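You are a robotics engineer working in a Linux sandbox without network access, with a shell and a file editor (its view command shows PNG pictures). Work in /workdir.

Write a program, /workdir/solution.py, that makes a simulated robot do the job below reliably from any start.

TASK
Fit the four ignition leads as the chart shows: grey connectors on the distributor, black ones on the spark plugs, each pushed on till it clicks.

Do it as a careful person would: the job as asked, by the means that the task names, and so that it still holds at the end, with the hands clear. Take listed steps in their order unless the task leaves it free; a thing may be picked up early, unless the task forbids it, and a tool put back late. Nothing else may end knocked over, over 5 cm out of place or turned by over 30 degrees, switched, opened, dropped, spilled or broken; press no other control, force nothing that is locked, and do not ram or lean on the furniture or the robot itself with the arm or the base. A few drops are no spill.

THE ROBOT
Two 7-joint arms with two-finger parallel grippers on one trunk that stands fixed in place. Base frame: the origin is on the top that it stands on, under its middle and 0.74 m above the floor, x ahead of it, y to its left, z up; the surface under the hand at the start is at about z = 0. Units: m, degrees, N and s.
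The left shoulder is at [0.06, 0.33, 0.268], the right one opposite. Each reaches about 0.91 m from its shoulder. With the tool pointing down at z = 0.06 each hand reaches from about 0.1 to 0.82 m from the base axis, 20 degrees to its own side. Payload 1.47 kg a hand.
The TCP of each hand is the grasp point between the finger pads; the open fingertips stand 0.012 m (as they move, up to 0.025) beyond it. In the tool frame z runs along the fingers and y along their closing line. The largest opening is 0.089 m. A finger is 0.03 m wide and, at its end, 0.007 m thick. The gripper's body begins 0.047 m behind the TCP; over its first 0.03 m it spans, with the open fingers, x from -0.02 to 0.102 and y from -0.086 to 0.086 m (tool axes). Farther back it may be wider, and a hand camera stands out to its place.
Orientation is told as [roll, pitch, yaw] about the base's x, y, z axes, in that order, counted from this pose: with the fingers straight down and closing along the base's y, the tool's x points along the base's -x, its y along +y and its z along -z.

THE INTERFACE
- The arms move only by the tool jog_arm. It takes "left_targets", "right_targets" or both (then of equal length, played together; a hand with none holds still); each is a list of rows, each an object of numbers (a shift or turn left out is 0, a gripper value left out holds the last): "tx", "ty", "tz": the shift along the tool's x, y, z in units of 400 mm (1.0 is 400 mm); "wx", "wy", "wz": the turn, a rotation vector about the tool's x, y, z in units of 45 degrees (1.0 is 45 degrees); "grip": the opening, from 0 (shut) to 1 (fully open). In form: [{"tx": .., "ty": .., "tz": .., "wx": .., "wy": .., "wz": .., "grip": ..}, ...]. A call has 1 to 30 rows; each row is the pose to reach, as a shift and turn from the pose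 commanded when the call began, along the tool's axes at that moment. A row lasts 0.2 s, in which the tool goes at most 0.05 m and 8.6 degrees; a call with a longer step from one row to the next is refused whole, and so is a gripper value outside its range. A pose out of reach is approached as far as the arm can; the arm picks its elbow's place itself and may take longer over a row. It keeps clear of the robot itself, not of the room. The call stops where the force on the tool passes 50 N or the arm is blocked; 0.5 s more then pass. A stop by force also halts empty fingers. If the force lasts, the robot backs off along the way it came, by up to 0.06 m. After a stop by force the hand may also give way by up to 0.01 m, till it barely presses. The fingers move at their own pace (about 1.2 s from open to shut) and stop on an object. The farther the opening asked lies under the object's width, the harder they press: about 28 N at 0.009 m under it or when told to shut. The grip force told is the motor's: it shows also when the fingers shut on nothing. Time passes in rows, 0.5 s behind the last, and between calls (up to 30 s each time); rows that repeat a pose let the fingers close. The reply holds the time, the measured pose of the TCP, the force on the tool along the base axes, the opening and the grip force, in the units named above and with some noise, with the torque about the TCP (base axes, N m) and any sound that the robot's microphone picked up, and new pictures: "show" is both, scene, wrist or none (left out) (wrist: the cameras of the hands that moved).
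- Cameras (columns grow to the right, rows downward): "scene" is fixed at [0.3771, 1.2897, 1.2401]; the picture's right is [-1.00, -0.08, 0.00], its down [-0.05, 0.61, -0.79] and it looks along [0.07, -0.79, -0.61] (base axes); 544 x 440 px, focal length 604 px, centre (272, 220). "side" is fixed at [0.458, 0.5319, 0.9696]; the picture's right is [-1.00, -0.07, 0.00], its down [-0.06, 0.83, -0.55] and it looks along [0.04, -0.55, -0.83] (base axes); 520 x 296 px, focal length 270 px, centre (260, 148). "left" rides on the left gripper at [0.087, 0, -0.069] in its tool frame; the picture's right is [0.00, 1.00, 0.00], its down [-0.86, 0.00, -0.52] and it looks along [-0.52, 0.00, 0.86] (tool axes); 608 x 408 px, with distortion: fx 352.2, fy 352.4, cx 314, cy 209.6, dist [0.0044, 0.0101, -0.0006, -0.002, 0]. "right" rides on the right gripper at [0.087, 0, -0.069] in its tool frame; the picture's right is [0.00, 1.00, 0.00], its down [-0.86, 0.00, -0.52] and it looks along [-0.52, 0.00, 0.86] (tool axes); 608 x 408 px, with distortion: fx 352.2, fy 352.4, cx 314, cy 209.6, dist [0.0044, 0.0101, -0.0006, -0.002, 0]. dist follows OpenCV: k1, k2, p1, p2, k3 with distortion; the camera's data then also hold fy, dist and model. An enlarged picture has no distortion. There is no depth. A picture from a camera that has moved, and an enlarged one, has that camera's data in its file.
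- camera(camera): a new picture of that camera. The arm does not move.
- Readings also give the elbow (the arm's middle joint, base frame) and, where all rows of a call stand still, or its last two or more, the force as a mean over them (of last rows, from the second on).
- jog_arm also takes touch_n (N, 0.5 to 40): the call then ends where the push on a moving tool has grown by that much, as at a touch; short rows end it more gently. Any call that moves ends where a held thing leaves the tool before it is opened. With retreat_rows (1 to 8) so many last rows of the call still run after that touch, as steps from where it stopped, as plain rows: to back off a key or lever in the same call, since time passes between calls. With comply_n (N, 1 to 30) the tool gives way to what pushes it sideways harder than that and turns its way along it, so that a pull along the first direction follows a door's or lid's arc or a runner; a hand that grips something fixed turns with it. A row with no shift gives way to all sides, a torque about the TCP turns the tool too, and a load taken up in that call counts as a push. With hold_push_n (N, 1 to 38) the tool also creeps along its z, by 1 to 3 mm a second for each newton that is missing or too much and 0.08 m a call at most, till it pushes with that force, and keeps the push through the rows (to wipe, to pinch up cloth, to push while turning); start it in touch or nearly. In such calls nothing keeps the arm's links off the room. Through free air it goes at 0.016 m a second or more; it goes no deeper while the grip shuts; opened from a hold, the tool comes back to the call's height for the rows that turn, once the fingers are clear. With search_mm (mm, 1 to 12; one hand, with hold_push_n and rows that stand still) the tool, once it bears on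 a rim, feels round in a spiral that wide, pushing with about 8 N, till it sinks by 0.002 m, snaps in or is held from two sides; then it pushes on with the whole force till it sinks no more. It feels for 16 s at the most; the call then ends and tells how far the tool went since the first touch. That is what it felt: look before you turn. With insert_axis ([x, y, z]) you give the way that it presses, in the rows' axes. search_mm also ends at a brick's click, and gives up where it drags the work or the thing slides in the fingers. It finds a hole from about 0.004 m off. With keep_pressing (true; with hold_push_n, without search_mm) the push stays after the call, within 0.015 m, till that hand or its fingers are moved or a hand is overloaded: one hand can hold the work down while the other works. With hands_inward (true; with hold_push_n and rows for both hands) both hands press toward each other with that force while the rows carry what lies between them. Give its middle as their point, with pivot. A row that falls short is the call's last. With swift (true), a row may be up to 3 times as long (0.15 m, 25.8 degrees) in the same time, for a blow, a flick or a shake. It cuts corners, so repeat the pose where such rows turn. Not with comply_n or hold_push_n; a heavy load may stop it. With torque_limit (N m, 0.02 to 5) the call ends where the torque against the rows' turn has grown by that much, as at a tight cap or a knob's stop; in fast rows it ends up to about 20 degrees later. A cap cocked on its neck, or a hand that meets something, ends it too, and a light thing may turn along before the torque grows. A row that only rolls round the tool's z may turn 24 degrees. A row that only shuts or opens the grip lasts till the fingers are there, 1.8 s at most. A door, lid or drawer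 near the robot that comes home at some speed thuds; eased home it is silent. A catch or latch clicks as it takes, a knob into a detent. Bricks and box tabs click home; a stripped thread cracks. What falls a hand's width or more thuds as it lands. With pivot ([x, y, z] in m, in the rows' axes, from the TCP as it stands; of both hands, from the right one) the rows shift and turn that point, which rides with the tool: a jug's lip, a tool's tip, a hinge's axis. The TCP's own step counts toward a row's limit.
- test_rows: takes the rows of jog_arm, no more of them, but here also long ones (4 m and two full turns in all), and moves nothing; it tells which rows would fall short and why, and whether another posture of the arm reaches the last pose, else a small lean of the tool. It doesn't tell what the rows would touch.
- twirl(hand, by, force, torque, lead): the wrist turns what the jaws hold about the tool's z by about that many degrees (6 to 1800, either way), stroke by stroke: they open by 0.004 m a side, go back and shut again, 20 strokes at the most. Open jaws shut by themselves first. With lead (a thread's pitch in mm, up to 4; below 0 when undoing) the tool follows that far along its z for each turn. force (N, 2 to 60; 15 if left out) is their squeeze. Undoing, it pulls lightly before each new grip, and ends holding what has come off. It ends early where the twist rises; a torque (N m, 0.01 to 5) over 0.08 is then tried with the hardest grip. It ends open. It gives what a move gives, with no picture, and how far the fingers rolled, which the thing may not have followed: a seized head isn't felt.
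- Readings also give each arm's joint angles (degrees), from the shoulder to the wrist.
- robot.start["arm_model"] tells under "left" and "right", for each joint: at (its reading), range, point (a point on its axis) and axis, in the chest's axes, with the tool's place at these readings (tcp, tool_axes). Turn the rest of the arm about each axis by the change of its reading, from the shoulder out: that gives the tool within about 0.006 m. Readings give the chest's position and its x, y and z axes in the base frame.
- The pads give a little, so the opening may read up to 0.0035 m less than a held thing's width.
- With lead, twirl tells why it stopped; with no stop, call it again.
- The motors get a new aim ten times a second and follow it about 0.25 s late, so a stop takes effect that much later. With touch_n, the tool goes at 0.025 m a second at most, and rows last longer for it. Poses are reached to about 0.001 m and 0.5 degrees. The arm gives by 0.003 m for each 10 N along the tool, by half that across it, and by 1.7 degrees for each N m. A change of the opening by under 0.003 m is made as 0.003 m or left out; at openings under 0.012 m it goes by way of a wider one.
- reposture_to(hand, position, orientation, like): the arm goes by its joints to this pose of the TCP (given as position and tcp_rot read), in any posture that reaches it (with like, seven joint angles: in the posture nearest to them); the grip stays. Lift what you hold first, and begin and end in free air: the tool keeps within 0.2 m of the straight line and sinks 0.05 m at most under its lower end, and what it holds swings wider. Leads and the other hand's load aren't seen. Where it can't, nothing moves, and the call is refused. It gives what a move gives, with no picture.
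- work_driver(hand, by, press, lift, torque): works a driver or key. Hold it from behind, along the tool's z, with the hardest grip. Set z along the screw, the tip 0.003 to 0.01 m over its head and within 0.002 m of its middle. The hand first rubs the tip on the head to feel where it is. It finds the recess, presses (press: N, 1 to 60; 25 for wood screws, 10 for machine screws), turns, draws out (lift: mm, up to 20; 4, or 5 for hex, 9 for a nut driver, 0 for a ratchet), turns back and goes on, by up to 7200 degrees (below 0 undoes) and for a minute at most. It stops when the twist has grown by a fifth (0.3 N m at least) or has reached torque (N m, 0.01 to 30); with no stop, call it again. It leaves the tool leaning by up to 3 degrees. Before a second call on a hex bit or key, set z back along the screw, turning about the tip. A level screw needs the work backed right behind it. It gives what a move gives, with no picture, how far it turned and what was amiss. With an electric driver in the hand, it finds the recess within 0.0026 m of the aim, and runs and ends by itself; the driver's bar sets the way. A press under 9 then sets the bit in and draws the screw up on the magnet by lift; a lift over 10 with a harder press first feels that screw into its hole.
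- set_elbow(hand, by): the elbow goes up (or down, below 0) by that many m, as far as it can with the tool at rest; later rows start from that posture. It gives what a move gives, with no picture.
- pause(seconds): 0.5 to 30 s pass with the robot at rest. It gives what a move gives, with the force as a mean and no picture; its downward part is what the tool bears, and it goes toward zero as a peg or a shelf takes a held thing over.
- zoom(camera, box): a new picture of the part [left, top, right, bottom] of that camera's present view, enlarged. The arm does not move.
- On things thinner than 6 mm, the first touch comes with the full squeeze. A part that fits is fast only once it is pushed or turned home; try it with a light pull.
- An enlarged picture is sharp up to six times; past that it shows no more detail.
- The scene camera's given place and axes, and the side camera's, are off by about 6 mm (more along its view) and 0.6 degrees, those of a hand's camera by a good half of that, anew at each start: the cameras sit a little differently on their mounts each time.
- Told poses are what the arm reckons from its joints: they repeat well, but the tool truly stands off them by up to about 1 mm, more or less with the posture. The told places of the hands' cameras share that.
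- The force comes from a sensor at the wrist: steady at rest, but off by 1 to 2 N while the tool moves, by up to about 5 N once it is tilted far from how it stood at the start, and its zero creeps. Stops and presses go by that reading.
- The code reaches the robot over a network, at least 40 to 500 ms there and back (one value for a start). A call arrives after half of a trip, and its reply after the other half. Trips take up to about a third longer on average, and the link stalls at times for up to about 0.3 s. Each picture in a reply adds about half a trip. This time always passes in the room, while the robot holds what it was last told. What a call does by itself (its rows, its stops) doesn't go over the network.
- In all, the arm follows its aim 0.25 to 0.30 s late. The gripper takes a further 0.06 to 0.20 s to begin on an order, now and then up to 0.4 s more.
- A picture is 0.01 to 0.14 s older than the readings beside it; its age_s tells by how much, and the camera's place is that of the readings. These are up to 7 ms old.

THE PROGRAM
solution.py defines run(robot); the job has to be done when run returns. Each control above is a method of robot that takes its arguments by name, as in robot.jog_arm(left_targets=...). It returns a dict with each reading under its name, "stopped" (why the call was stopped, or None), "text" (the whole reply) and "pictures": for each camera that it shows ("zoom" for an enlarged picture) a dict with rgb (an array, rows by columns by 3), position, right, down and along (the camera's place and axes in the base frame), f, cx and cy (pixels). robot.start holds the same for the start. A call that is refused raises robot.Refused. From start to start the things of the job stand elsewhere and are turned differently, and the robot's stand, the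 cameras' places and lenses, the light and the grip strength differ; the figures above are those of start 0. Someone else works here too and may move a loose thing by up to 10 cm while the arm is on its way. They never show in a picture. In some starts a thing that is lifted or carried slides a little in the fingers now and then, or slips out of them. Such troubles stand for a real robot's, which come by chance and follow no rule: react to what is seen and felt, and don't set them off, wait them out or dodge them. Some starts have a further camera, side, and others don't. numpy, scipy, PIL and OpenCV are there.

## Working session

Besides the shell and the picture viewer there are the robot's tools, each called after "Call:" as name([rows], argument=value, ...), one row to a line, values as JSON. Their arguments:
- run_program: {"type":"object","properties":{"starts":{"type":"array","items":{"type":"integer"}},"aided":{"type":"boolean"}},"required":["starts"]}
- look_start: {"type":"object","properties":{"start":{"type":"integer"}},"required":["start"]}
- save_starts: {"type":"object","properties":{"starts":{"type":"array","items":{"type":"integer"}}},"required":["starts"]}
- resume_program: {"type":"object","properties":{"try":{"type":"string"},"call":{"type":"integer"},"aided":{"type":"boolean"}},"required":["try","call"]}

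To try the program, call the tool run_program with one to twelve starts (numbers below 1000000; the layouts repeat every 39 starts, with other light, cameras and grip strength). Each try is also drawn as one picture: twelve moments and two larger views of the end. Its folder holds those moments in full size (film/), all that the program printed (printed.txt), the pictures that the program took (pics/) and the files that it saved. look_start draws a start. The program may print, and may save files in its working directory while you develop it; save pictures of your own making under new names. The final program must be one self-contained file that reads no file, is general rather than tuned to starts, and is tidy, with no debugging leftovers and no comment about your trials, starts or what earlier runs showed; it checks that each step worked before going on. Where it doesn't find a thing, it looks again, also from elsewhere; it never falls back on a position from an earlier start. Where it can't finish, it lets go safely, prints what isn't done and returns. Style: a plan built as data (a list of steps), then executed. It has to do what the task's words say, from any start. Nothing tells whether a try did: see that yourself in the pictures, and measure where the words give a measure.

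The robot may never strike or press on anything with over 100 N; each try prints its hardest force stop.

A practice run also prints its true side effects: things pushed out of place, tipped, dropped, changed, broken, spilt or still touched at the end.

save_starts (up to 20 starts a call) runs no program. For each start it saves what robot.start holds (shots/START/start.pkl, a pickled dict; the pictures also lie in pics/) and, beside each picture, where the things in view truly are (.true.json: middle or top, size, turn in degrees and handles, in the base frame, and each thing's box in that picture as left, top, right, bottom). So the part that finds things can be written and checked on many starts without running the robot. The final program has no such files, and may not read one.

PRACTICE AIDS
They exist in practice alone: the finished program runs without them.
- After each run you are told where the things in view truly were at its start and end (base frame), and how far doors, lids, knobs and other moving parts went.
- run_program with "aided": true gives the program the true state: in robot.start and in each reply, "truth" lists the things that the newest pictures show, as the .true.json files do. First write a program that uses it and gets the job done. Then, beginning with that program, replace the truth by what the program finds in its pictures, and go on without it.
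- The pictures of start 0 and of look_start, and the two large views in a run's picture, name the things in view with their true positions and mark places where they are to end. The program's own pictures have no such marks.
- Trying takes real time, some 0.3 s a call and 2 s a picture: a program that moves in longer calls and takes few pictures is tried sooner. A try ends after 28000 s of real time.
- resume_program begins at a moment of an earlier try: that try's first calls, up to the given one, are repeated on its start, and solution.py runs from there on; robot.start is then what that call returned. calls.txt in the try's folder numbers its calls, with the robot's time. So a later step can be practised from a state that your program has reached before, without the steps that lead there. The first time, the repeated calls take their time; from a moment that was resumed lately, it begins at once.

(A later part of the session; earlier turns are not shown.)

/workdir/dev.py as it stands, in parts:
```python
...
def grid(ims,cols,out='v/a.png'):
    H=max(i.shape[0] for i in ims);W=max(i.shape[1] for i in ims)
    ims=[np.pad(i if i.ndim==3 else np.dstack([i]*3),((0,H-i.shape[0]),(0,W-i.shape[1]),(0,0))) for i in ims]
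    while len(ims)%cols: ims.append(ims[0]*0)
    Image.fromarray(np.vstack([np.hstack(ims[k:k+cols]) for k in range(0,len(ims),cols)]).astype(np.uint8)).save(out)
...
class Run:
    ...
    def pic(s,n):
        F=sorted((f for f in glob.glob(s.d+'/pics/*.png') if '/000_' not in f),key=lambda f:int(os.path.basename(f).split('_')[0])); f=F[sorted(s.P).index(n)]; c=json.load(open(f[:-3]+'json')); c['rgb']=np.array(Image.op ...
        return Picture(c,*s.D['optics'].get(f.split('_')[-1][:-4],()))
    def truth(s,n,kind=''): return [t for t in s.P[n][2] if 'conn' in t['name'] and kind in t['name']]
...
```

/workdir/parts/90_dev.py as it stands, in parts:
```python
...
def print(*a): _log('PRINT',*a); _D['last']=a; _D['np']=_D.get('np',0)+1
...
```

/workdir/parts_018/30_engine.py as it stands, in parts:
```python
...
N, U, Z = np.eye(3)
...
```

```bash
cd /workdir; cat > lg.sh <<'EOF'
#!/bin/bash
# lg.sh run [from [to]]
awk -v a=${2:-0} -v b=${3:-99999} '{n=substr($1,2)+0; if(n>=a&&n<=b)print}' runs/$1/log.txt | grep -v "'heard: snap'\]$" | sed -e 's/mouth along.* z [-0-9.]*//' -e 's/np.float64//g' | cut -c1-${W:-190}
EOF
chmod +x lg.sh; ./lg.sh 019_start39 0 330
```

```text
[19 30s] survey right [ 0.505 -0.061  0.   ] 45.12 (array([-0.001,  0.   , -0.   ,  0.007,  0.002, -0.001]), array([ 4.589, -0.21 ,  0.365], dtype=float32))
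[29 44s] survey left [ 0.504 -0.059 -0.   ] 45.07 (array([-0.   ,  0.   , -0.001,  0.004,  0.003, -0.002]), array([ 4.621, -0.203,  0.361], dtype=float32))
[38 54s] grasp 18 (7.02, 'left', 0, 0.032, 'black 0.98 at [-0.249  0.282  0.009] err 0.9mm 1.1deg ')
[42 60s] grasp 4 (7.1, 'left', 0, 0.032, 'black 0.90 at [-0.249  0.285  0.009] err 2.3mm 0.8deg ')
[45 63s] confirm black 0.89 at [-0.249  0.285  0.009] err 2.5mm 0.6deg 
[48 69s] closed left hold [-1.825 -0.    18.534] pitch 8.0 w 0.0156
[52 87s] presented left [41.9, -54.4, -0.4, 122.8, -6.9, 101.3, 29.7]
[59 97s] hanging grey 0.73 at [0.013 0.29  0.267] err 3.4mm 18.3deg  off [ 9.329 -4.807 17.308] axis [ 0.448 -0.014  0.894]
[64 103s] closed right hold [-3.682  0.    18.343] pitch 19.9 w 0.0196
[66 107s] inhand moved 1.1 left hold [-2.227 -0.    18.134] pitch 6.8 w 0.0156 black 0.73 at [0.03  0.28  0.301] err 1.7mm 1.0deg 
[67 107s] inhand moved 1.3 right hold [-3.088  0.    18.949] pitch 21.2 w 0.0196 grey 0.86 at [-0.01   0.12   0.319] err 3.0mm 6.7deg 
[69 111s] let go left
[72 117s]     jog_arm stopped in row 6 (left hand): the held thing left the tool; the commanded pose is now the measured one ['heard: thud, thud']
[73 119s] present TROUBLE the grey slipped out of the right hand
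[73 119s] present TROUBLE the grey slipped out of the right hand
[73 119s] take TROUBLE the grey slipped out of the right hand
[73 119s] PRINT grey connector on tower 4: the grey slipped out of the right hand
[81 130s] grasp 0 None
[85 134s] grasp 19 (0.08, 'right', 0, 0.034, 'grey 0.92 at [-0.029 -0.181  0.01 ] err 0.4mm 0.3deg ')
[89 138s] grasp 5 (0.13, 'right', 0, 0.034, 'grey 0.87 at [-0.029 -0.182  0.01 ] err 0.9mm 2.1deg ')
[92 142s] confirm grey 0.79 at [-0.03  -0.182  0.01 ] err 1.0mm 1.2deg 
[95 147s] closed right hold [-2.562  0.    22.217] pitch 20.0 w 0.018
[103 176s] presented right [63.1, 3.7, 8.1, 80.0, -0.6, 96.4, 81.3]
[110 186s] hanging black 0.92 at [0.011 0.301 0.222] err 1.2mm 18.3deg  off [0.553 1.398 1.923] axis [ 0.398 -0.101  0.912]
[115 192s] closed left hold [-3.16   0.     9.287] pitch 8.0 w 0.0163
[118 200s] inhand moved 1.4 right hold [-3.047 -0.    21.75 ] pitch 17.7 w 0.018 grey 0.86 at [-0.01   0.12   0.321] err 1.3mm 2.8deg 
[119 200s] inhand moved 0.7 left hold [-2.502  0.    10.028] pitch 7.2 w 0.0168 black 0.52 at [0.031 0.28  0.3  ] err 0.7mm 0.6deg 
[122 206s] inhand moved 0.1 right hold [-3.048 -0.    21.75 ] pitch 17.4 w 0.0204 grey 0.89 at [0.032 0.    0.047] err 1.6mm 2.1deg 
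[132 219s] PUSH right True 3.8:5,-1,-1 6.7:4,-1,-1 8.3:7,-1,-2 9.4:11,-1,-4 11.0:15,-2,-5 11.6:17,-2,-4 14.0:15,0,-1
[135 223s] let go right
[140 232s] inhand moved 0.6 left hold [-2.239 -0.    10.319] pitch 7.7 w 0.0163 black 0.57 at [0.06 0.18 0.22] err 0.2mm 0.6deg 
[143 235s] inhand moved 0.3 left hold [-2.001 -0.    10.583] pitch 7.5 w 0.0184 black 0.74 at [0.003 0.121 0.149] err 1.0mm 0.0deg 
[160 256s] PUSH left True 12.2:5,-1,0 13.2:7,1,1 17.5:6,-1,0 18.9:8,-1,-2 19.4:11,0,0 20.0:15,-1,-0 20.5:17,-0,-0 21.1:21,1,0 21.3:22,-0,-1 21.6:24,1,-1 26.4:21,-1,-1
[163 260s] let go left
[171 272s] grasp 0 None
[175 276s]     test_rows None ['right hand would fall short: row 1 (row 1: the arm is stretched; short by 0.011 m and 2.0 degrees; a']
[176 276s] grasp 3 (1.12, 'right', -10, 0.034, 'grey 0.88 at [-0.17  -0.426  0.01 ] err 0.6mm 0.1deg ')
[180 280s]     test_rows None ['right hand would fall short: row 1 (row 1: the arm is stretched; short by 0.003 m and 2.0 degrees; a']
[181 280s] grasp 5 (1.17, 'right', -10, 0.034, 'grey 0.83 at [-0.17  -0.424  0.01 ] err 0.7mm 2.1deg ')
[184 284s] confirm grey 0.73 at [-0.171 -0.424  0.01 ] err 1.3mm 2.2deg 
[187 289s] closed right hold [-1.241 -0.    25.002] pitch 20.1 w 0.0189
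[195 318s] presented right [62.3, 3.8, 8.9, 79.3, -0.4, 96.9, 81.2]
[202 328s] hanging black 0.92 at [0.013 0.3   0.224] err 1.3mm 17.2deg  off [1.924 1.655 3.938] axis [ 0.386 -0.1    0.917]
[207 334s] closed left hold [-2.621  0.     8.956] pitch 8.0 w 0.0163
[210 342s] inhand moved 6.5 right hold [ 1.329  0.    27.36 ] pitch 29.1 w 0.0189 grey 0.81 at [-0.008  0.12   0.317] err 3.5mm 10.7deg 
[211 342s] inhand moved 0.6 left hold [-1.961 -0.     9.703] pitch 6.7 w 0.0163 black 0.54 at [0.03  0.28  0.299] err 0.5mm 1.2deg 
[213 346s] let go right
[217 354s] presented left [38.2, -56.2, 1.0, 125.5, -5.7, 99.0, 27.3]
[224 363s] hanging grey 0.76 at [0.03  0.297 0.256] err 2.2mm 26.5deg  off [16.621 12.206  5.552] axis [ 0.452 -0.023  0.892]
[229 370s] closed right hold [-3.532 -0.    18.843] pitch 19.8 w 0.0192
[231 374s] inhand moved 1.2 left hold [-1.525  0.    10.187] pitch 7.9 w 0.0163 black 0.48 at [0.03 0.28 0.3 ] err 1.0mm 0.4deg 
[232 374s] inhand moved 1.0 right hold [-3.114 -0.    19.263] pitch 21.1 w 0.0192 grey 0.81 at [-0.009  0.12   0.319] err 1.8mm 1.7deg 
[235 380s] inhand moved 0.4 right hold [-2.854  0.    19.525] pitch 21.1 w 0.0213 grey 0.87 at [0.032 0.028 0.075] err 2.0mm 2.1deg 
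[243 390s] PUSH right True 1.4:4,-0,0 4.5:4,-1,1 6.2:6,-0,-0 7.4:10,-1,-2 10.1:12,-1,-2 11.7:14,-1,-2
[246 394s] let go right
[251 404s] inhand moved 0.7 left hold [-1.826  0.     9.859] pitch 7.4 w 0.0163 black 0.58 at [0.06  0.208 0.22 ] err 0.7mm 0.5deg 
[254 408s] inhand moved 2.5 left hold [-2.565  0.     9.045] pitch 4.6 w 0.0184 black 0.75 at [0.002 0.042 0.15 ] err 1.3mm 2.8deg 
[256 409s] inhand moved 2.4 left hold [-3.27  -0.     8.251] pitch 1.8 w 0.0184 black 0.74 at [0.002 0.042 0.15 ] err 2.2mm 6.2deg 
[258 411s] inhand moved 2.7 left hold [-2.451 -0.     9.19 ] pitch 4.8 w 0.0184 black 0.75 at [0.003 0.042 0.148] err 0.6mm 3.5deg 
[277 434s] PUSH left True 9.9:4,-0,1 12.9:4,-1,1 13.5:8,0,1 14.0:10,-2,1 20.1:6,-1,1 20.2:9,-0,0 20.5:12,1,0 21.0:15,-0,-0 21.3:16,-0,-0 21.6:19,-2,-1 21.7:21,2,1 22.0:22,0,-0 22.4:25,-2,-1 
[280 438s] let go left
[288 450s] grasp 0 None
[291 454s] grasp 0 None
[294 456s] grasp 0 None
[297 461s] grasp 0 None
[300 464s] grasp 0 None
[303 468s] grasp 0 None
[311 480s] grasp 1 (12.01, 'left', 0, 0.021, 'cable 1.00 at [-0.079  0.35   0.003]')
[314 484s] grasp 0 None
[314 484s] pick TROUBLE from close by there is no room to grip the lead
[314 484s] PRINT grey connector on tower 2: from close by there is no room to grip the lead
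[321 494s] grasp 0 None
[324 498s] grasp 0 None
[327 502s] grasp 0 None
[330 506s] grasp 0 None
```

View /workdir/runs/019_start39/film.png

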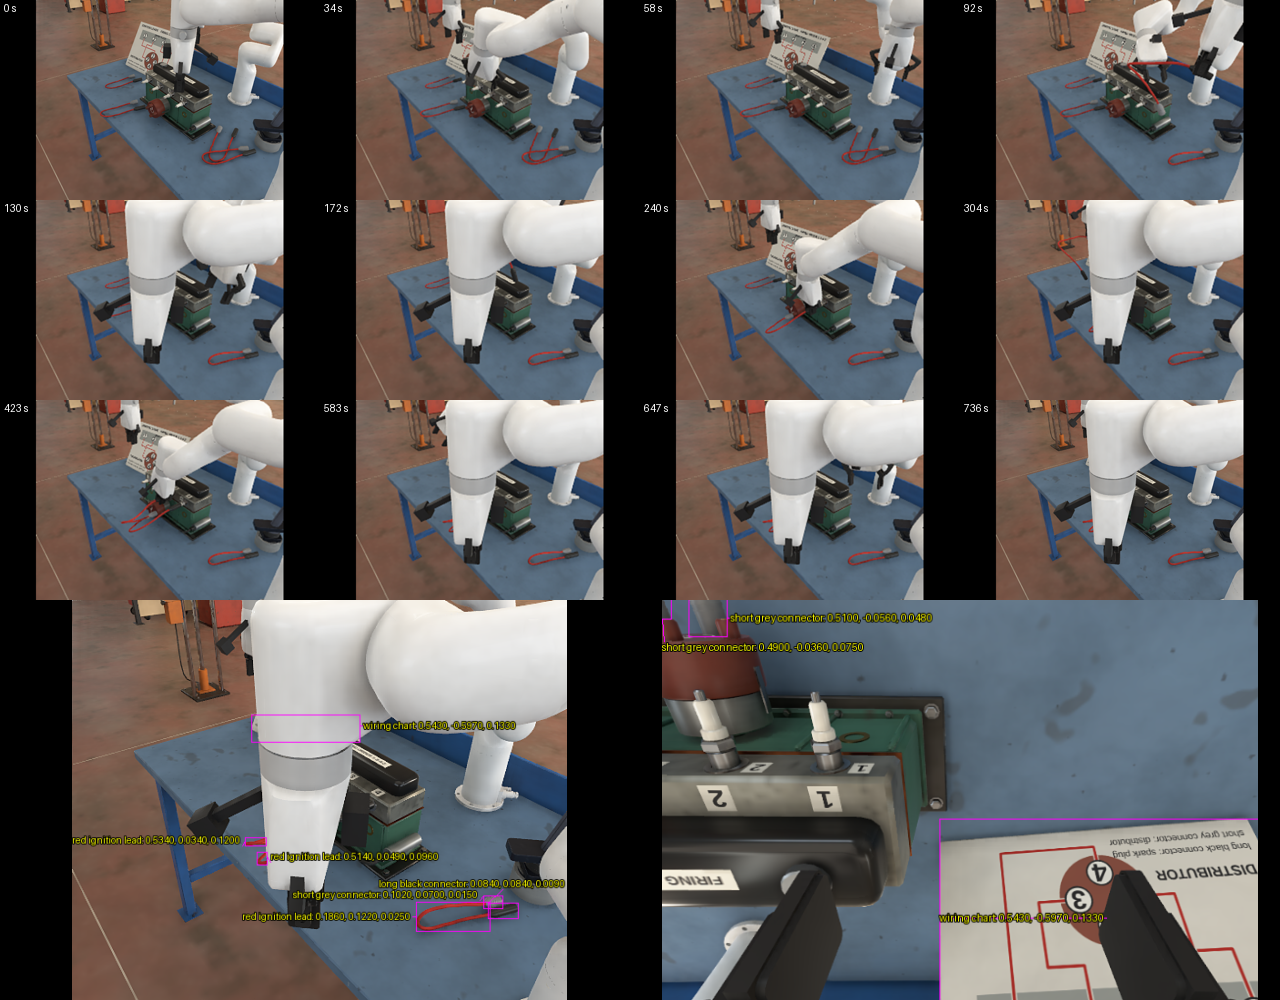

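```bash
cd /workdir && ./lg.sh 019_start71 0 62; echo; ./lg.sh 019_start65 0 700 | grep -v "inhand\|PUSH\|let go\|None$" | head -50; echo; ./lg.sh 019_start43 | grep "TROUBLE\|PRINT\|stopped\|thud\|sight\|REFUSED\|short"; echo;  ./lg.sh 019_start57 | grep "TROUBLE\|PRINT\|stopped\|thud\|sight\|REFUSED\|short";echo;  ./lg.sh 019_start53 | grep "TROUBLE\|PRINT\|stopped\|thud\|sight\|REFUSED\|short"
```

```text
[19 37s] survey right [ 0.365 -0.201  0.   ] -0.03 (array([ 0.002, -0.006, -0.009,  0.001,  0.   ,  0.001]), array([ 4.722, -0.191,  0.332], dtype=float32))
[29 57s] survey left [ 0.364 -0.2    0.   ] -0.03 (array([ 0.001,  0.002, -0.003,  0.   , -0.001, -0.008]), array([ 4.7  , -0.207,  0.347], dtype=float32))
[34 62s] grasp 21 (0.19, 'right', 0, 0.034, 'grey 0.81 at [-0.251  0.377  0.01 ] err 3.4mm 1.6deg ')
[35 62s] REFUSED reposture_to it found no way there; nothing moved
[36 67s]     jog_arm None ['right hand out of reach, approached as far as the arm can: row 7 (row 7: the arm would meet the other arm; short by 0.007 m and 1.0 degrees)'] [59.1, 6.3, 25.8, 9
[37 68s]     jog_arm None ['right hand out of reach, approached as far as the arm can: row 1 (row 1: the arm would meet the other arm; short by 0.03 m and 0.0 degrees)'] [59.0, 6.3, 25.8, 98
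[39 68s]     test_rows None ['right hand would fall short: row 1, 2, 3 (row 1: the arm would meet the other arm; short by 0.089 m ']
[40 68s]     test_rows None ['right hand would fall short: row 1, 2, 3 (row 1: the arm would meet the other arm; short by 0.086 m ']
[41 68s]     test_rows None ['right hand would fall short: row 1, 2, 3 (row 1: the arm would meet the other arm; short by 0.085 m ']
[42 68s]     test_rows None ['right hand would fall short: row 1, 2, 3 (row 1: the arm would meet the other arm; short by 0.058 m ']
[43 68s] grasp 7 (3.85, 'right', 0, 0.021, 'cable 1.00 at [-0.199  0.361  0.003]')
[47 75s] grasp 12 (0.19, 'right', 0, 0.034, 'grey 0.81 at [-0.252  0.377  0.01 ] err 3.0mm 1.4deg ')
[49 78s] REFUSED reposture_to it found no way there; nothing moved
[50 80s]     jog_arm None ['right hand out of reach, approached as far as the arm can: row 2 (row 2: the arm would meet the other arm; short by 0.007 m and 0.0 degrees)'] [76.9, 5.5, 6.6, 98
[51 81s]     jog_arm None ['right hand out of reach, approached as far as the arm can: row 1 (row 1: the arm would meet the other arm; short by 0.029 m and 0.0 degrees)'] [76.9, 5.5, 6.6, 98
[53 81s]     test_rows None ['right hand would fall short: row 1, 2, 3 (row 1: the arm would meet the other arm; short by 0.09 m a']
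[54 81s]     test_rows None ['right hand would fall short: row 1, 2, 3 (row 1: the arm would meet the other arm; short by 0.086 m ']
[55 81s]     test_rows None ['right hand would fall short: row 1, 2, 3 (row 1: the arm would meet the other arm; short by 0.086 m ']
[56 81s]     test_rows None ['right hand would fall short: row 1, 2, 3 (row 1: the arm would meet the other arm; short by 0.059 m ']
[57 81s] grasp 7 (3.84, 'right', 0, 0.021, 'cable 1.00 at [-0.199  0.361  0.003]')
[59 87s]     jog_arm None ['right hand out of reach, approached as far as the arm can: row 2 (row 2: the arm would meet the other arm; short by 0.026 m and 0.0 degrees)'] [75.6, 5.8, 6.1, 10
[59 87s] pick TROUBLE the right hand did not get there: out of reach
[59 87s] PRINT grey connector on tower 4: the right hand did not get there: out of reach

[19 31s] survey right [ 0.54  -0.094  0.   ] 45.18 (array([-0.001,  0.003, -0.   ,  0.001,  0.001, -0.001]), array([ 4.658, -0.194,  0.363], dtype=float32))
[29 45s] survey left [ 0.541 -0.095  0.001] 45.13 (array([-0.   , -0.004,  0.002,  0.   , -0.001, -0.006]), array([ 4.56 , -0.202,  0.385], dtype=float32))
[36 51s] grasp 5 ((5.06), 'right', 0, (0.021), 'cable 1.00 at [-0.124  0.334  0.003]')
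[40 55s] grasp 1 ((5.47), 'right', 0, (0.017), 'cable 1.00 at [-0.113  0.331  0.003]')
[43 59s] confirm cable 1.00 at [-0.113  0.331  0.003]
[48 68s] close_on TROUBLE the right fingers stopped at 2 mm, which is not the cable's width
[48 68s] pick TROUBLE the right fingers stopped at 2 mm, which is not the cable's width
[48 68s] PRINT grey connector on tower 4: the right fingers stopped at 2 mm, which is not the cable's width
[56 78s] grasp 5 ((5.33), 'right', 0, (0.019), 'cable 1.00 at [-0.116  0.34   0.003]')
[60 82s] grasp 1 ((5.49), 'right', 0, (0.017), 'cable 1.00 at [-0.113  0.331  0.003]')
[63 87s] confirm cable 1.00 at [-0.113  0.331  0.003]
[68 96s] close_on TROUBLE the right fingers stopped at 2 mm, which is not the cable's width
[68 96s] pick TROUBLE the right fingers stopped at 2 mm, which is not the cable's width
[68 96s] PRINT grey connector on tower 4: the right fingers stopped at 2 mm, which is not the cable's width
[78 111s] grasp 3 ((12.2), 'left', 0, (0.017), 'cable 1.00 at [-0.119  0.307  0.003]')
[82 116s] grasp 5 ((11.97), 'left', 0, (0.015), 'cable 1.00 at [-0.138  0.305  0.003]')
[85 120s] confirm cable 1.00 at [-0.138  0.305  0.003]
[88 125s] closed left hold [-0.057  0.    22.5  ] pitch -0.1 w 0.0061
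[89 131s]     jog_arm None ['heard: thud']
[92 142s] presented left [49.9, -53.0, -0.9, 125.1, -13.3, 92.1, 37.0]
[99 152s] hanging grey 0.74 at [0.02  0.375 0.264] err 2.0mm 29.3deg  off [-45.854  60.05   14.426] axis [ 0.335 -0.059  0.94 ]
[107 165s] hanging grey 0.75 at [0.009 0.299 0.251] err 1.0mm 29.7deg  off [-0.56  -1.373  1.224] axis [ 0.346 -0.059  0.936]
[112 172s] closed right hold [-3.701 -0.    19.045] pitch 19.9 w 0.0189
[124 193s] presented right [52.2, -0.4, 12.8, 85.2, 0.1, 95.2, 75.1]
[131 203s] hanging black 1.05 at [0.014 0.307 0.221] err 1.3mm 18.2deg  off [-1.774  7.717  0.791] axis [ 0.413 -0.087  0.907]
[136 210s] closed left hold [-2.84  -0.     9.381] pitch 8.2 w 0.0164
[203 304s] grasp 11 (0.18, 'right', 0, 0.034, 'grey 0.82 at [-0.232 -0.331  0.01 ] err 1.0mm 0.1deg ')
[207 308s] grasp 5 (0.19, 'right', 0, 0.034, 'grey 0.81 at [-0.232 -0.331  0.01 ] err 1.5mm 0.6deg ')
[210 312s] confirm grey 0.71 at [-0.232 -0.331  0.01 ] err 1.2mm 1.6deg 
[213 317s] closed right hold [-2.732 -0.    21.195] pitch 19.9 w 0.0181
[221 346s] presented right [38.9, -0.4, 26.3, 84.8, 0.0, 95.5, 75.3]
[228 356s] hanging black 0.98 at [0.003 0.293 0.241] err 1.9mm 21.9deg  off [  0.204 -10.231  20.721] axis [ 0.489 -0.05   0.871]
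[233 362s] closed left hold [-2.668 -0.     9.87 ] pitch 8.1 w 0.016
[299 454s] grasp 13 (0.16, 'right', 0, 0.034, 'grey 0.84 at [-0.126 -0.315  0.01 ] err 1.6mm 0.1deg ')
[303 458s] grasp 5 (0.19, 'right', 0, 0.034, 'grey 0.81 at [-0.126 -0.315  0.01 ] err 1.3mm 1.0deg ')
[306 462s] confirm grey 0.70 at [-0.127 -0.316  0.01 ] err 0.9mm 1.1deg 
[309 467s] closed right hold [-2.331  0.    22.238] pitch 20.0 w 0.0181
[317 494s] presented right [38.9, -0.4, 26.2, 84.7, 0.2, 95.6, 75.1]
[324 504s] hanging black 1.04 at [0.013 0.299 0.221] err 2.3mm 19.1deg  off [2.583 1.694 1.396] axis [ 0.395 -0.089  0.914]
[329 510s] closed left hold [-2.742 -0.     9.484] pitch 8.1 w 0.0164
[339 528s] presented left [41.6, -47.6, -0.1, 122.1, -6.9, 94.6, 30.3]
[346 538s] hanging grey 0.75 at [0.029 0.298 0.253] err 2.5mm 25.8deg  off [14.194 12.131  3.12 ] axis [ 0.446 -0.02   0.895]
[351 544s] closed right hold [-3.261 -0.    19.314] pitch 19.9 w 0.0195
[370 575s]     jog_arm None ['right hand out of reach, approached as far as the arm can: row 2 (row 2: the arm is stretched; short by 0.027 m and 0.0 degrees)'] [18.6, 59.6, 17.9, 21.8, -11.
[429 653s] pick TROUBLE no lead that a hand can grip was seen on the bench
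[429 653s] PRINT grey connector on tower 1: no lead that a hand can grip was seen on the bench
[455 690s] pick TROUBLE no lead that a hand can grip was seen on the bench
[455 690s] PRINT grey connector on tower 1: no lead that a hand can grip was seen on the bench
[481 725s] pick TROUBLE no lead that a hand can grip was seen on the bench
[481 725s] PRINT grey connector on tower 1: no lead that a hand can grip was seen on the bench

[252 332s] plug_in TROUBLE the black connector did not click
[252 332s] PRINT black connector on plug 4: the black connector did not click
[261 342s] sight grey {4: (0.77, -0.5)}
[275 375s]     reposture_to None ['heard: thud']
[312 435s] REFUSED reposture_to it found no way there; nothing moved
[320 446s] see_hanging TROUBLE the hanging grey connector was not seen
[320 446s] take TROUBLE the hanging grey connector was not seen
[320 446s] PRINT black connector on plug 4: the hanging grey connector was not seen
[324 451s] REFUSED reposture_to it found no way there; nothing moved
[332 462s] see_hanging TROUBLE the hanging grey connector was not seen
[332 462s] take TROUBLE the hanging grey connector was not seen
[332 462s] PRINT black connector on plug 4: the hanging grey connector was not seen
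[334 474s]     jog_arm stopped in row 3 (left hand): the force on the tool changed by as much as was asked (hand on the other arm); the commanded pose now lies on the row's line, as far alon
[335 475s]     jog_arm None ['heard: thud, thud']
[471 694s] REFUSED reposture_to it found no way there; nothing moved
[725 1084s]     jog_arm stopped in row 3 (left hand): the arm was blocked (hand on something outside); the commanded pose is now the measured one []
[755 1120s]     jog_arm stopped in row 3 (left hand): the arm was blocked (hand on something outside); the commanded pose is now the measured one []
[801 1180s] sight grey {1: (0.74, 0.0), 3: (0.9, 0.0), 4: (0.8, -0.5), 2: (0.76, 0.0)}
[818 1201s] sight black {1: (0.99, 1.5), 2: (0.85, 2.5), 3: (0.8, 1.5), 4: (0.51, 1.0)}
[821 1206s] PRINT All four leads are fitted.

[158 252s]     reposture_to stopped (left hand): the force on the tool passed its limit at 56 N (the readings are from after the stop); the commanded pose is now the measured one ['heard: th
[535 829s] sight grey {1: (0.89, 0.0), 3: (0.9, 0.0), 4: (0.76, 1.0), 2: (0.78, -0.5)}
[542 838s] sight black {1: (1.05, -0.5), 2: (0.86, 1.5), 3: (0.9, 0.0), 4: (0.71, -1.5)}
[545 841s] PRINT All four leads are fitted.

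[116 202s]     test_rows None ['right hand would fall short: row 1, 2, 3 (row 1: the arm would meet the other arm; short by 0.079 m ']
[117 202s]     test_rows None ['right hand would fall short: row 1, 2, 3 (row 1: the arm would meet the other arm; short by 0.104 m ']
[324 568s]     test_rows None ['right hand would fall short: row 1, 2, 3 (row 1: the arm is stretched; short by 0.029 m and 7.0 degr']
[325 568s]     test_rows None ['right hand would fall short: row 1, 2 (row 1: the arm is stretched; short by 0.015 m and 4.0 degrees']
[326 568s]     test_rows None ['right hand would fall short: row 1, 2, 3 (row 1: the arm is stretched; short by 0.042 m and 11.0 deg']
[339 589s]     test_rows None ['right hand would fall short: row 1, 2, 3 (row 1: the arm is stretched; short by 0.017 m and 8.0 degr']
[340 589s]     test_rows None ['right hand would fall short: row 1, 2 (row 1: the arm is stretched; short by 0.011 m and 5.0 degrees']
[341 589s]     test_rows None ['right hand would fall short: row 1, 2, 3 (row 1: the arm is stretched; short by 0.026 m and 13.0 deg']
[344 592s] REFUSED reposture_to it found no way there; nothing moved
[345 595s]     jog_arm None ['right hand out of reach, approached as far as the arm can: row 7 (row 7: the arm is stretched; short by 0.012 m and 5.0 degrees)'] [-7.4, 53.5, -0.5, 25.5, -0.3
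[348 596s]     test_rows None ['right hand would fall short: row 1, 2, 3 (row 1: the arm is stretched; short by 0.035 m and 13.0 deg']
[349 596s]     test_rows None ['right hand would fall short: row 1, 2 (row 1: the arm is stretched; short by 0.028 m and 10.0 degree']
[350 596s]     test_rows None ['right hand would fall short: row 1, 2, 3 (row 1: the arm is stretched; short by 0.044 m and 16.0 deg']
[476 825s]     jog_arm stopped in row 3 (left hand): the arm was blocked (hand on something outside); the commanded pose is now the measured one []
[506 868s]     jog_arm stopped in row 3 (left hand): the arm was blocked (hand on something outside); the commanded pose is now the measured one []
[553 935s]     jog_arm stopped in row 3 (left hand): the arm was blocked (hand on something outside); the commanded pose is now the measured one []
[600 1001s]     jog_arm stopped in row 3 (left hand): the arm was blocked (hand on something outside); the commanded pose is now the measured one []
[623 1034s]     jog_arm stopped in row 3 (left hand): the arm was blocked; the commanded pose is now the measured one []
[671 1105s] sight grey {1: (0.73, 0.0), 3: (0.9, 0.5), 4: (0.77, 1.0), 2: (0.8, -0.5)}
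[688 1130s] sight black {1: (1.15, -1.5), 2: (0.57, -0.5), 3: (0.97, -0.5), 4: (1.1, -0.5)}
[691 1135s] PRINT All four leads are fitted.
```

```bash
cd /workdir && cat > t14.py <<'EOF'
from dev import *
R=Run('019_start65'); N=[n for n in sorted(R.P) if 30<n<90]; print(N)
R2=Run('019_start39'); N2=[n for n in sorted(R2.P) if n<47 and n>30 or 285<n<290 or 303<n<315]; print(N2)
grid([R.pic(n).rgb for n in (N[0],N[1],N[2],N[-2],N[-1])]+[R2.pic(n).rgb for n in (N2[0],N2[1],N2[3],N2[-1])],3)
for t in R.truth(N[0]): print(t)
EOF
python t14.py
```

```text
[35, 39, 43, 55, 59, 63, 75, 81, 85]
[35, 41, 45, 288, 307, 314]
{'name': 'short grey connector', 'centre': [0.611, -0.493, 0.01], 'size': [0.02, 0.02, 0.04], 'yaw': 132.0, 'tilt': 90, 'foot_top_z': [0.0, 0.02]}
{'name': 'long black connector', 'centre': [0.566, -0.458, 0.009], 'size': [0.018, 0.018, 0.06], 'yaw': 131.0, 'tilt': 90, 'foot_top_z': [0.0, 0.018]}
{'name': 'short grey connector', 'centre': [0.675, -0.407, 0.01], 'size': [0.02, 0.02, 0.04], 'yaw': 154.0, 'tilt': 90, 'foot_top_z': [0.0, 0.021]}
{'name': 'long black connector', 'centre': [0.62, -0.391, 0.009], 'size': [0.018, 0.018, 0.06], 'yaw': 154.0, 'tilt': 90, 'foot_top_z': [0.0, 0.018]}
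{'name': 'short grey connector', 'centre': [0.171, -0.048, 0.015], 'size': [0.02, 0.02, 0.04], 'yaw': -7.0, 'tilt': 78, 'foot_top_z': [-0.003, 0.032]}
{'name': 'long black connector', 'centre': [0.146, -0.043, 0.01], 'size': [0.018, 0.018, 0.06], 'yaw': -52.0, 'tilt': 94, 'foot_top_z': [-0.004, 0.025]}
{'name': 'short grey connector', 'centre': [0.181, 0.079, 0.016], 'size': [0.02, 0.02, 0.04], 'yaw': 17.0, 'tilt': 73, 'foot_top_z': [0.0, 0.031]}
{'name': 'long black connector', 'centre': [0.163, 0.095, 0.009], 'size': [0.018, 0.018, 0.06], 'yaw': -164.0, 'tilt': 91, 'foot_top_z': [0.0, 0.018]}
```

View /workdir/v/a.png

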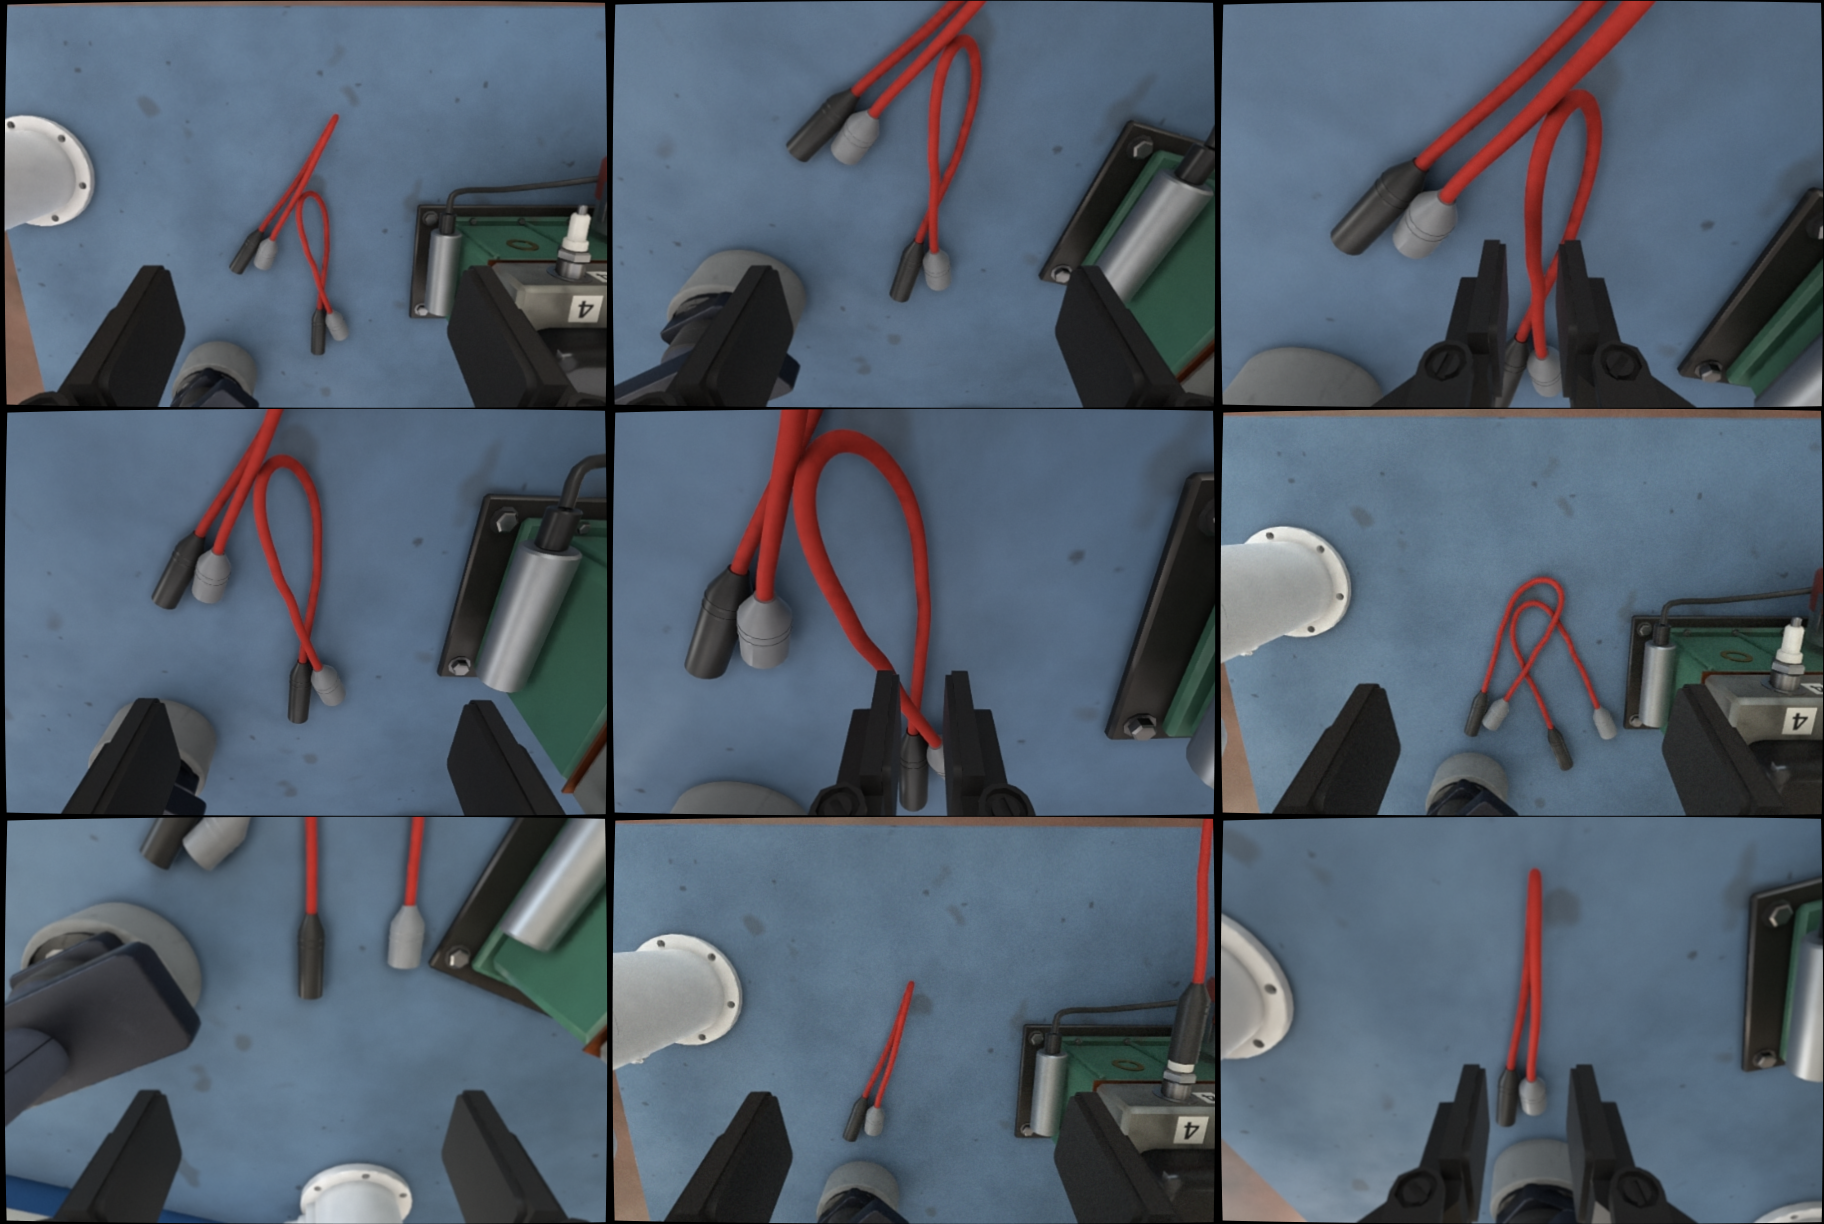

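```bash
cd /workdir && W=230 ./lg.sh 019_start43 60 345 | grep -v "let go\|None$"
```

```text
[62 96s] closed left hold [-3.103 -0.     9.608] pitch 8.0 w 0.0164
[65 103s] inhand moved 1.5 right hold [-2.89   0.    21.042] pitch 17.8 w 0.018 grey 0.84 at [-0.01   0.121  0.32 ] err 1.9mm 3.3deg 
[66 103s] inhand moved 0.5 left hold [-2.85 -0.    9.91] pitch 6.5 w 0.0168 black 0.59 at [0.03 0.28 0.3 ] err 1.0mm 1.4deg 
[69 110s] inhand moved 0.2 right hold [-2.831  0.    21.103] pitch 18.0 w 0.0204 grey 1.02 at [ 0.032 -0.     0.047] err 1.5mm 1.9deg 
[81 124s] PUSH right True 3.3:5,0,-1 4.7:8,-0,-2 7.8:8,-0,-2 8.4:12,-0,-4 8.8:14,-1,-4 9.2:18,0,-4 9.6:18,-1,-1 9.8:22,0,-4 13.4:19,0,0
[89 138s] inhand moved 23.1 left hold [ 4.58   0.    18.753] pitch 29.7 w 0.0164 black 0.57 at [0.066 0.176 0.211] err 10.5mm 22.3deg 
[92 141s] inhand moved 0.2 left hold [ 4.647  0.    18.819] pitch 29.1 w 0.0164 black 0.88 at [0.003 0.122 0.15 ] err 10.2mm 24.9deg 
[109 162s] PUSH left False 27.3:4,1,3 29.0:5,1,3 31.8:6,-2,3 34.6:5,1,4 36.8:7,-1,3 39.1:7,0,4
[112 165s] inhand moved 0.1 left hold [ 4.925 -0.    19.095] pitch 28.5 w 0.0164 black 0.67 at [0.003 0.122 0.15 ] err 11.1mm 24.9deg 
[129 185s] PUSH left False 30.7:4,-0,2 33.4:5,-1,2 35.3:6,-1,3 37.9:6,-0,4 40.1:7,-1,3
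[132 188s] inhand moved 0.1 left hold [ 4.81  -0.    18.982] pitch 28.7 w 0.0164 black 0.68 at [0.002 0.122 0.15 ] err 11.0mm 24.5deg 
[149 209s] PUSH left False 33.9:4,-1,1 35.8:5,-1,1 38.0:5,-0,2 40.3:6,0,3
[152 212s] inhand moved 0.0 left hold [ 4.749 -0.    18.922] pitch 28.8 w 0.0164 black 0.69 at [0.002 0.122 0.149] err 10.5mm 24.8deg 
[169 232s] PUSH left False 25.0:4,1,4 27.0:5,-1,3 29.6:6,-1,3 32.1:7,-2,3 34.6:6,1,4 36.8:8,-1,4 39.2:8,-1,5
[172 235s] inhand moved 0.2 left hold [ 4.881 -0.    19.053] pitch 28.8 w 0.0164 black 0.76 at [0.002 0.122 0.15 ] err 11.1mm 24.6deg 
[189 255s] PUSH left False 20.8:5,-3,1 23.0:6,-1,3 25.5:5,-1,4 29.7:5,-2,3 32.0:6,-4,2 36.1:3,-1,4 37.5:6,-2,2 40.0:7,-2,3
[192 258s] inhand moved 0.3 left hold [ 4.671 -0.    18.846] pitch 28.8 w 0.0164 black 0.70 at [0.002 0.122 0.15 ] err 10.6mm 24.8deg 
[209 279s] PUSH left False 28.7:3,-1,2 30.8:4,-1,2 32.5:5,-1,4 34.3:6,-1,3 37.1:7,-1,4 40.2:7,1,4
[212 282s] inhand moved 1.1 left hold [ 4.97   0.    19.142] pitch 30.1 w 0.0164 black 0.77 at [0.003 0.122 0.149] err 10.5mm 25.7deg 
[228 301s] PUSH left False 
[231 304s] inhand moved 0.9 left hold [ 4.645  0.    18.823] pitch 29.1 w 0.0164 black 0.70 at [0.003 0.122 0.15 ] err 10.4mm 25.8deg 
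[249 326s] PUSH left False 12.9:4,1,2 15.4:5,1,3 17.7:5,1,3 20.7:5,-2,3 23.0:7,-0,4 25.7:6,-1,4 27.5:8,-1,5 30.6:7,-1,5 33.3:8,-1,4 35.7:8,-1,4 38.3:9,0,5 40.8:9,1,5
[252 332s] plug_in TROUBLE the black connector did not click
[252 332s] PRINT black connector on plug 4: the black connector did not click
[253 332s] inhand moved 0.4 left hold [ 4.399 -0.    18.581] pitch 29.1 w 0.0164 black 0.60 at [0.003 0.122 0.201] err 10.4mm 25.7deg 
[261 342s] sight grey {4: (0.77, -0.5)}
[267 354s] closed right hold [-3.27 -0.   18.92] pitch 20.0 w 0.0208
[268 358s]     jog_arm None ['heard: pop']
[271 368s] inhand moved 0.2 left hold [ 4.503  0.    18.684] pitch 29.2 w 0.0164 black 0.77 at [0.029 0.281 0.3  ] err 10.3mm 24.1deg 
[272 368s] inhand moved 1.0 right hold [-3.523 -0.    18.652] pitch 18.1 w 0.0208 grey 0.96 at [-0.01   0.119  0.32 ] err 1.4mm 4.5deg 
[275 375s]     reposture_to None ['heard: thud']
[282 385s] presented right [45.2, -17.8, 5.8, 103.1, 0.2, 93.9, 60.5]
[289 395s] hanging black 0.80 at [0.056 0.323 0.073] err 2.1mm 54.6deg  off [  45.519   22.847 -147.136] axis [-0.261 -0.573  0.777]
[297 412s] hanging black 0.81 at [0.011 0.301 0.221] err 1.5mm 55.4deg  off [0.712 0.622 0.806] axis [-0.252 -0.584  0.772]
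[302 418s] closed left hold [-3.046  0.     9.834] pitch 8.0 w 0.0168
[305 425s] inhand moved 16.1 right hold [ 6.161  0.    28.983] pitch 24.0 w 0.0204 grey 0.45 at [-0.001  0.12   0.309] err 13.2mm 73.0deg 
[306 425s] inhand moved 0.9 left hold [-2.445  0.    10.55 ] pitch 8.0 w 0.0168 black 0.65 at [0.031 0.28  0.3  ] err 1.7mm 1.1deg 
[312 435s] REFUSED reposture_to it found no way there; nothing moved
[313 436s] presented left [123.7, 68.3, -141.9, 103.3, 51.0, 117.2, -13.8]
[320 446s] see_hanging TROUBLE the hanging grey connector was not seen
[320 446s] take TROUBLE the hanging grey connector was not seen
[320 446s] PRINT black connector on plug 4: the hanging grey connector was not seen
[324 451s] REFUSED reposture_to it found no way there; nothing moved
[325 452s] presented left [123.7, 68.3, -141.9, 103.3, 50.9, 117.2, -13.8]
[332 462s] see_hanging TROUBLE the hanging grey connector was not seen
[332 462s] take TROUBLE the hanging grey connector was not seen
[332 462s] PRINT black connector on plug 4: the hanging grey connector was not seen
[334 474s]     jog_arm stopped in row 3 (left hand): the force on the tool changed by as much as was asked (hand on the other arm); the commanded pose now lies on the row's line, as far along as the tool got []
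[335 475s]     jog_arm None ['heard: thud, thud']
[345 490s] grasp 22 (0.2, 'right', 0, 0.034, 'grey 0.80 at [-0.205  0.38   0.01 ] err 1.0mm 1.1deg ')
```

```bash
cd /workdir && W=200 ./lg.sh 019_start57 130 185 | grep -v "None$"; echo; W=210 ./lg.sh 019_start53 440 660 | grep -v "let go\|None$"
```

```text
[130 197s] grasp 4 (7.11, 'left', 0, 0.032, 'black 0.89 at [-0.213  0.301  0.009] err 1.4mm 0.3deg ')
[133 200s] confirm black 0.83 at [-0.213  0.301  0.009] err 1.6mm 0.1deg 
[136 206s] closed left hold [-1.673  0.    18.722] pitch 8.1 w 0.0151
[140 224s] presented left [58.8, -45.6, -1.4, 119.1, -10.0, 98.2, 45.7]
[147 234s] hanging grey 0.75 at [0.014 0.29  0.266] err 0.9mm 18.6deg  off [ 9.35  -4.12  15.568] axis [ 0.453 -0.017  0.892]
[152 240s] closed right hold [-3.246 -0.    18.799] pitch 20.1 w 0.0192
[154 245s] inhand moved 1.5 left hold [-1.019  0.    19.349] pitch 9.5 w 0.0157 black 0.74 at [0.031 0.28  0.299] err 1.5mm 1.6deg 
[155 245s] inhand moved 6.0 right hold [-1.082 -0.    21.021] pitch 28.8 w 0.0192 grey 0.97 at [-0.008  0.12   0.317] err 2.7mm 8.6deg 
[157 249s] let go left
[158 252s]     reposture_to stopped (left hand): the force on the tool passed its limit at 56 N (the readings are from after the stop); the commanded pose is now the measured one ['heard: thud']
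[165 262s] presented right [62.2, -8.2, 0.0, 93.5, 8.2, 97.2, 72.9]
[172 272s] hanging black 1.01 at [0.02  0.275 0.103] err 1.2mm 34.3deg  off [  24.748  -10.609 -117.021] axis [ 0.211 -0.286  0.935]
[180 288s] hanging black 0.99 at [0.01  0.3   0.219] err 1.0mm 35.1deg  off [-0.097  0.561 -0.853] axis [ 0.223 -0.288  0.931]
[185 294s] closed left hold [-2.145 -0.     8.866] pitch 8.2 w 0.0159

[446 778s] inhand moved 0.2 left hold [-1.688  0.    10.784] pitch 7.0 w 0.0156 black 0.66 at [0.06 0.18 0.22] err 1.9mm 1.0deg 
[449 785s] inhand moved 0.4 left hold [-1.469  0.    11.042] pitch 5.8 w 0.0171 black 0.75 at [ 0.004 -0.121  0.15 ] err 2.0mm 2.0deg 
[476 825s]     jog_arm stopped in row 3 (left hand): the arm was blocked (hand on something outside); the commanded pose is now the measured one []
[477 827s] PUSH left False 9.9:5,-1,0 10.1:7,-1,-0 10.9:10,-2,0 11.0:13,-2,-0 11.8:14,-1,0 14.2:13,1,0 14.7:14,-2,-1 14.9:16,1,1 19.8:13,-3,-0 20.0:15,-2,1 20.0:17,-2,1 20.2:19,-1,1 20.3:20,-1,0 20.5:22,-0,0 20
[480 830s] inhand moved 0.3 left hold [-1.827 -0.    10.628] pitch 6.8 w 0.0171 black 0.77 at [ 0.004 -0.12   0.15 ] err 2.0mm 1.6deg 
[506 868s]     jog_arm stopped in row 3 (left hand): the arm was blocked (hand on something outside); the commanded pose is now the measured one []
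[507 870s] PUSH left False 11.8:3,-2,-0 12.3:6,-3,-1 14.5:7,0,0 14.7:9,-0,0 15.0:11,-1,0 15.2:14,-1,1 20.9:12,-2,0 21.1:14,-0,1 21.2:16,-0,1 21.2:18,-0,2 21.5:19,-2,-0 21.5:20,-0,1 21.7:23,-1,0 21.9:24,-3,0 21.
[510 873s] inhand moved 0.4 left hold [-1.725 -0.    10.747] pitch 7.2 w 0.0171 black 0.81 at [ 0.004 -0.12   0.15 ] err 2.0mm 1.1deg 
[524 894s] PUSH left False 7.8:3,0,-2 7.9:5,1,-0 8.0:7,2,-1 8.1:10,-0,-2 8.1:13,-1,-1 8.0:14,0,-1 8.0:16,1,-0 8.1:18,0,-1 8.1:19,0,-1 7.9:22,1,-0
[527 896s] inhand moved 0.1 left hold [-1.7   -0.    10.776] pitch 6.9 w 0.0171 black 0.76 at [ 0.003 -0.12   0.15 ] err 1.2mm 1.6deg 
[553 935s]     jog_arm stopped in row 3 (left hand): the arm was blocked (hand on something outside); the commanded pose is now the measured one []
[554 937s] PUSH left False 9.3:3,-1,2 12.2:4,-0,3 13.1:5,-1,2 13.7:7,-0,2 14.5:10,-1,1 17.3:9,-2,1 19.5:11,-1,0 20.9:12,-1,1 21.0:14,-2,1 21.0:16,-1,1 21.1:18,1,2 21.2:18,-2,0 21.2:21,1,1 21.4:22,-1,0 21.5:24,-
[557 939s] inhand moved 0.2 left hold [-1.923  0.    10.517] pitch 7.2 w 0.0171 black 0.80 at [ 0.004 -0.12   0.15 ] err 1.6mm 1.8deg 
[571 960s] PUSH left False 8.3:3,-1,-0 8.3:6,0,-0 8.3:9,-0,-0 8.3:11,-1,-1 8.3:14,1,1 8.3:16,-1,-1 8.3:18,1,0 8.3:20,-1,-0 8.3:21,0,-0
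[574 963s] inhand moved 0.5 left hold [-1.541  0.    10.966] pitch 7.1 w 0.0171 black 0.80 at [ 0.004 -0.121  0.149] err 1.7mm 1.7deg 
[600 1001s]     jog_arm stopped in row 3 (left hand): the arm was blocked (hand on something outside); the commanded pose is now the measured one []
[601 1003s] PUSH left False 10.2:4,1,-0 10.7:7,3,1 14.3:6,0,-1 14.5:8,0,-0 15.1:11,0,-0 19.4:10,-2,0 20.8:12,-0,-0 21.0:13,-1,0 21.0:15,-0,2 21.1:16,-0,0 21.2:19,-1,0 21.3:20,-2,0 21.3:22,-0,1 21.9:23,-1,1 21.9
[604 1006s] inhand moved 0.1 left hold [-1.611 -0.    10.884] pitch 7.5 w 0.0171 black 0.79 at [ 0.004 -0.12   0.15 ] err 1.8mm 1.8deg 
[623 1034s]     jog_arm stopped in row 3 (left hand): the arm was blocked; the commanded pose is now the measured one []
[624 1036s] PUSH left False 1.1:5,1,0 1.1:7,1,0 1.1:10,0,-0 1.2:13,-1,-1 1.2:15,0,0 1.2:16,0,0 1.2:18,1,0 1.2:19,-0,-0 1.2:21,1,0 1.3:23,-0,-0 1.2:25,1,-0 1.3:26,1,0 1.2:29,0,-0 1.3:30,1,1 1.4:33,0,-0
[627 1038s] inhand moved 2.2 left hold [-1.708 -0.    10.771] pitch 11.9 w 0.0171 black 0.68 at [ 0.003 -0.121  0.15 ] err 2.2mm 2.9deg 
[629 1040s] inhand moved 0.1 left hold [-1.689  0.    10.793] pitch 11.9 w 0.0171 black 0.79 at [ 0.003 -0.121  0.149] err 1.7mm 2.0deg 
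[656 1080s] PUSH left True 1.1:5,0,-0 7.9:5,-1,2 7.9:8,-1,1 8.0:11,-0,1 8.0:13,-0,1 8.0:15,-1,1 16.5:9,-0,4 16.7:11,-0,3 20.8:10,-1,2 20.9:13,-1,2 21.2:14,-2,1 21.3:16,-1,2 21.3:18,-1,1 21.8:19,0,0 22.0:21,1,1 
```

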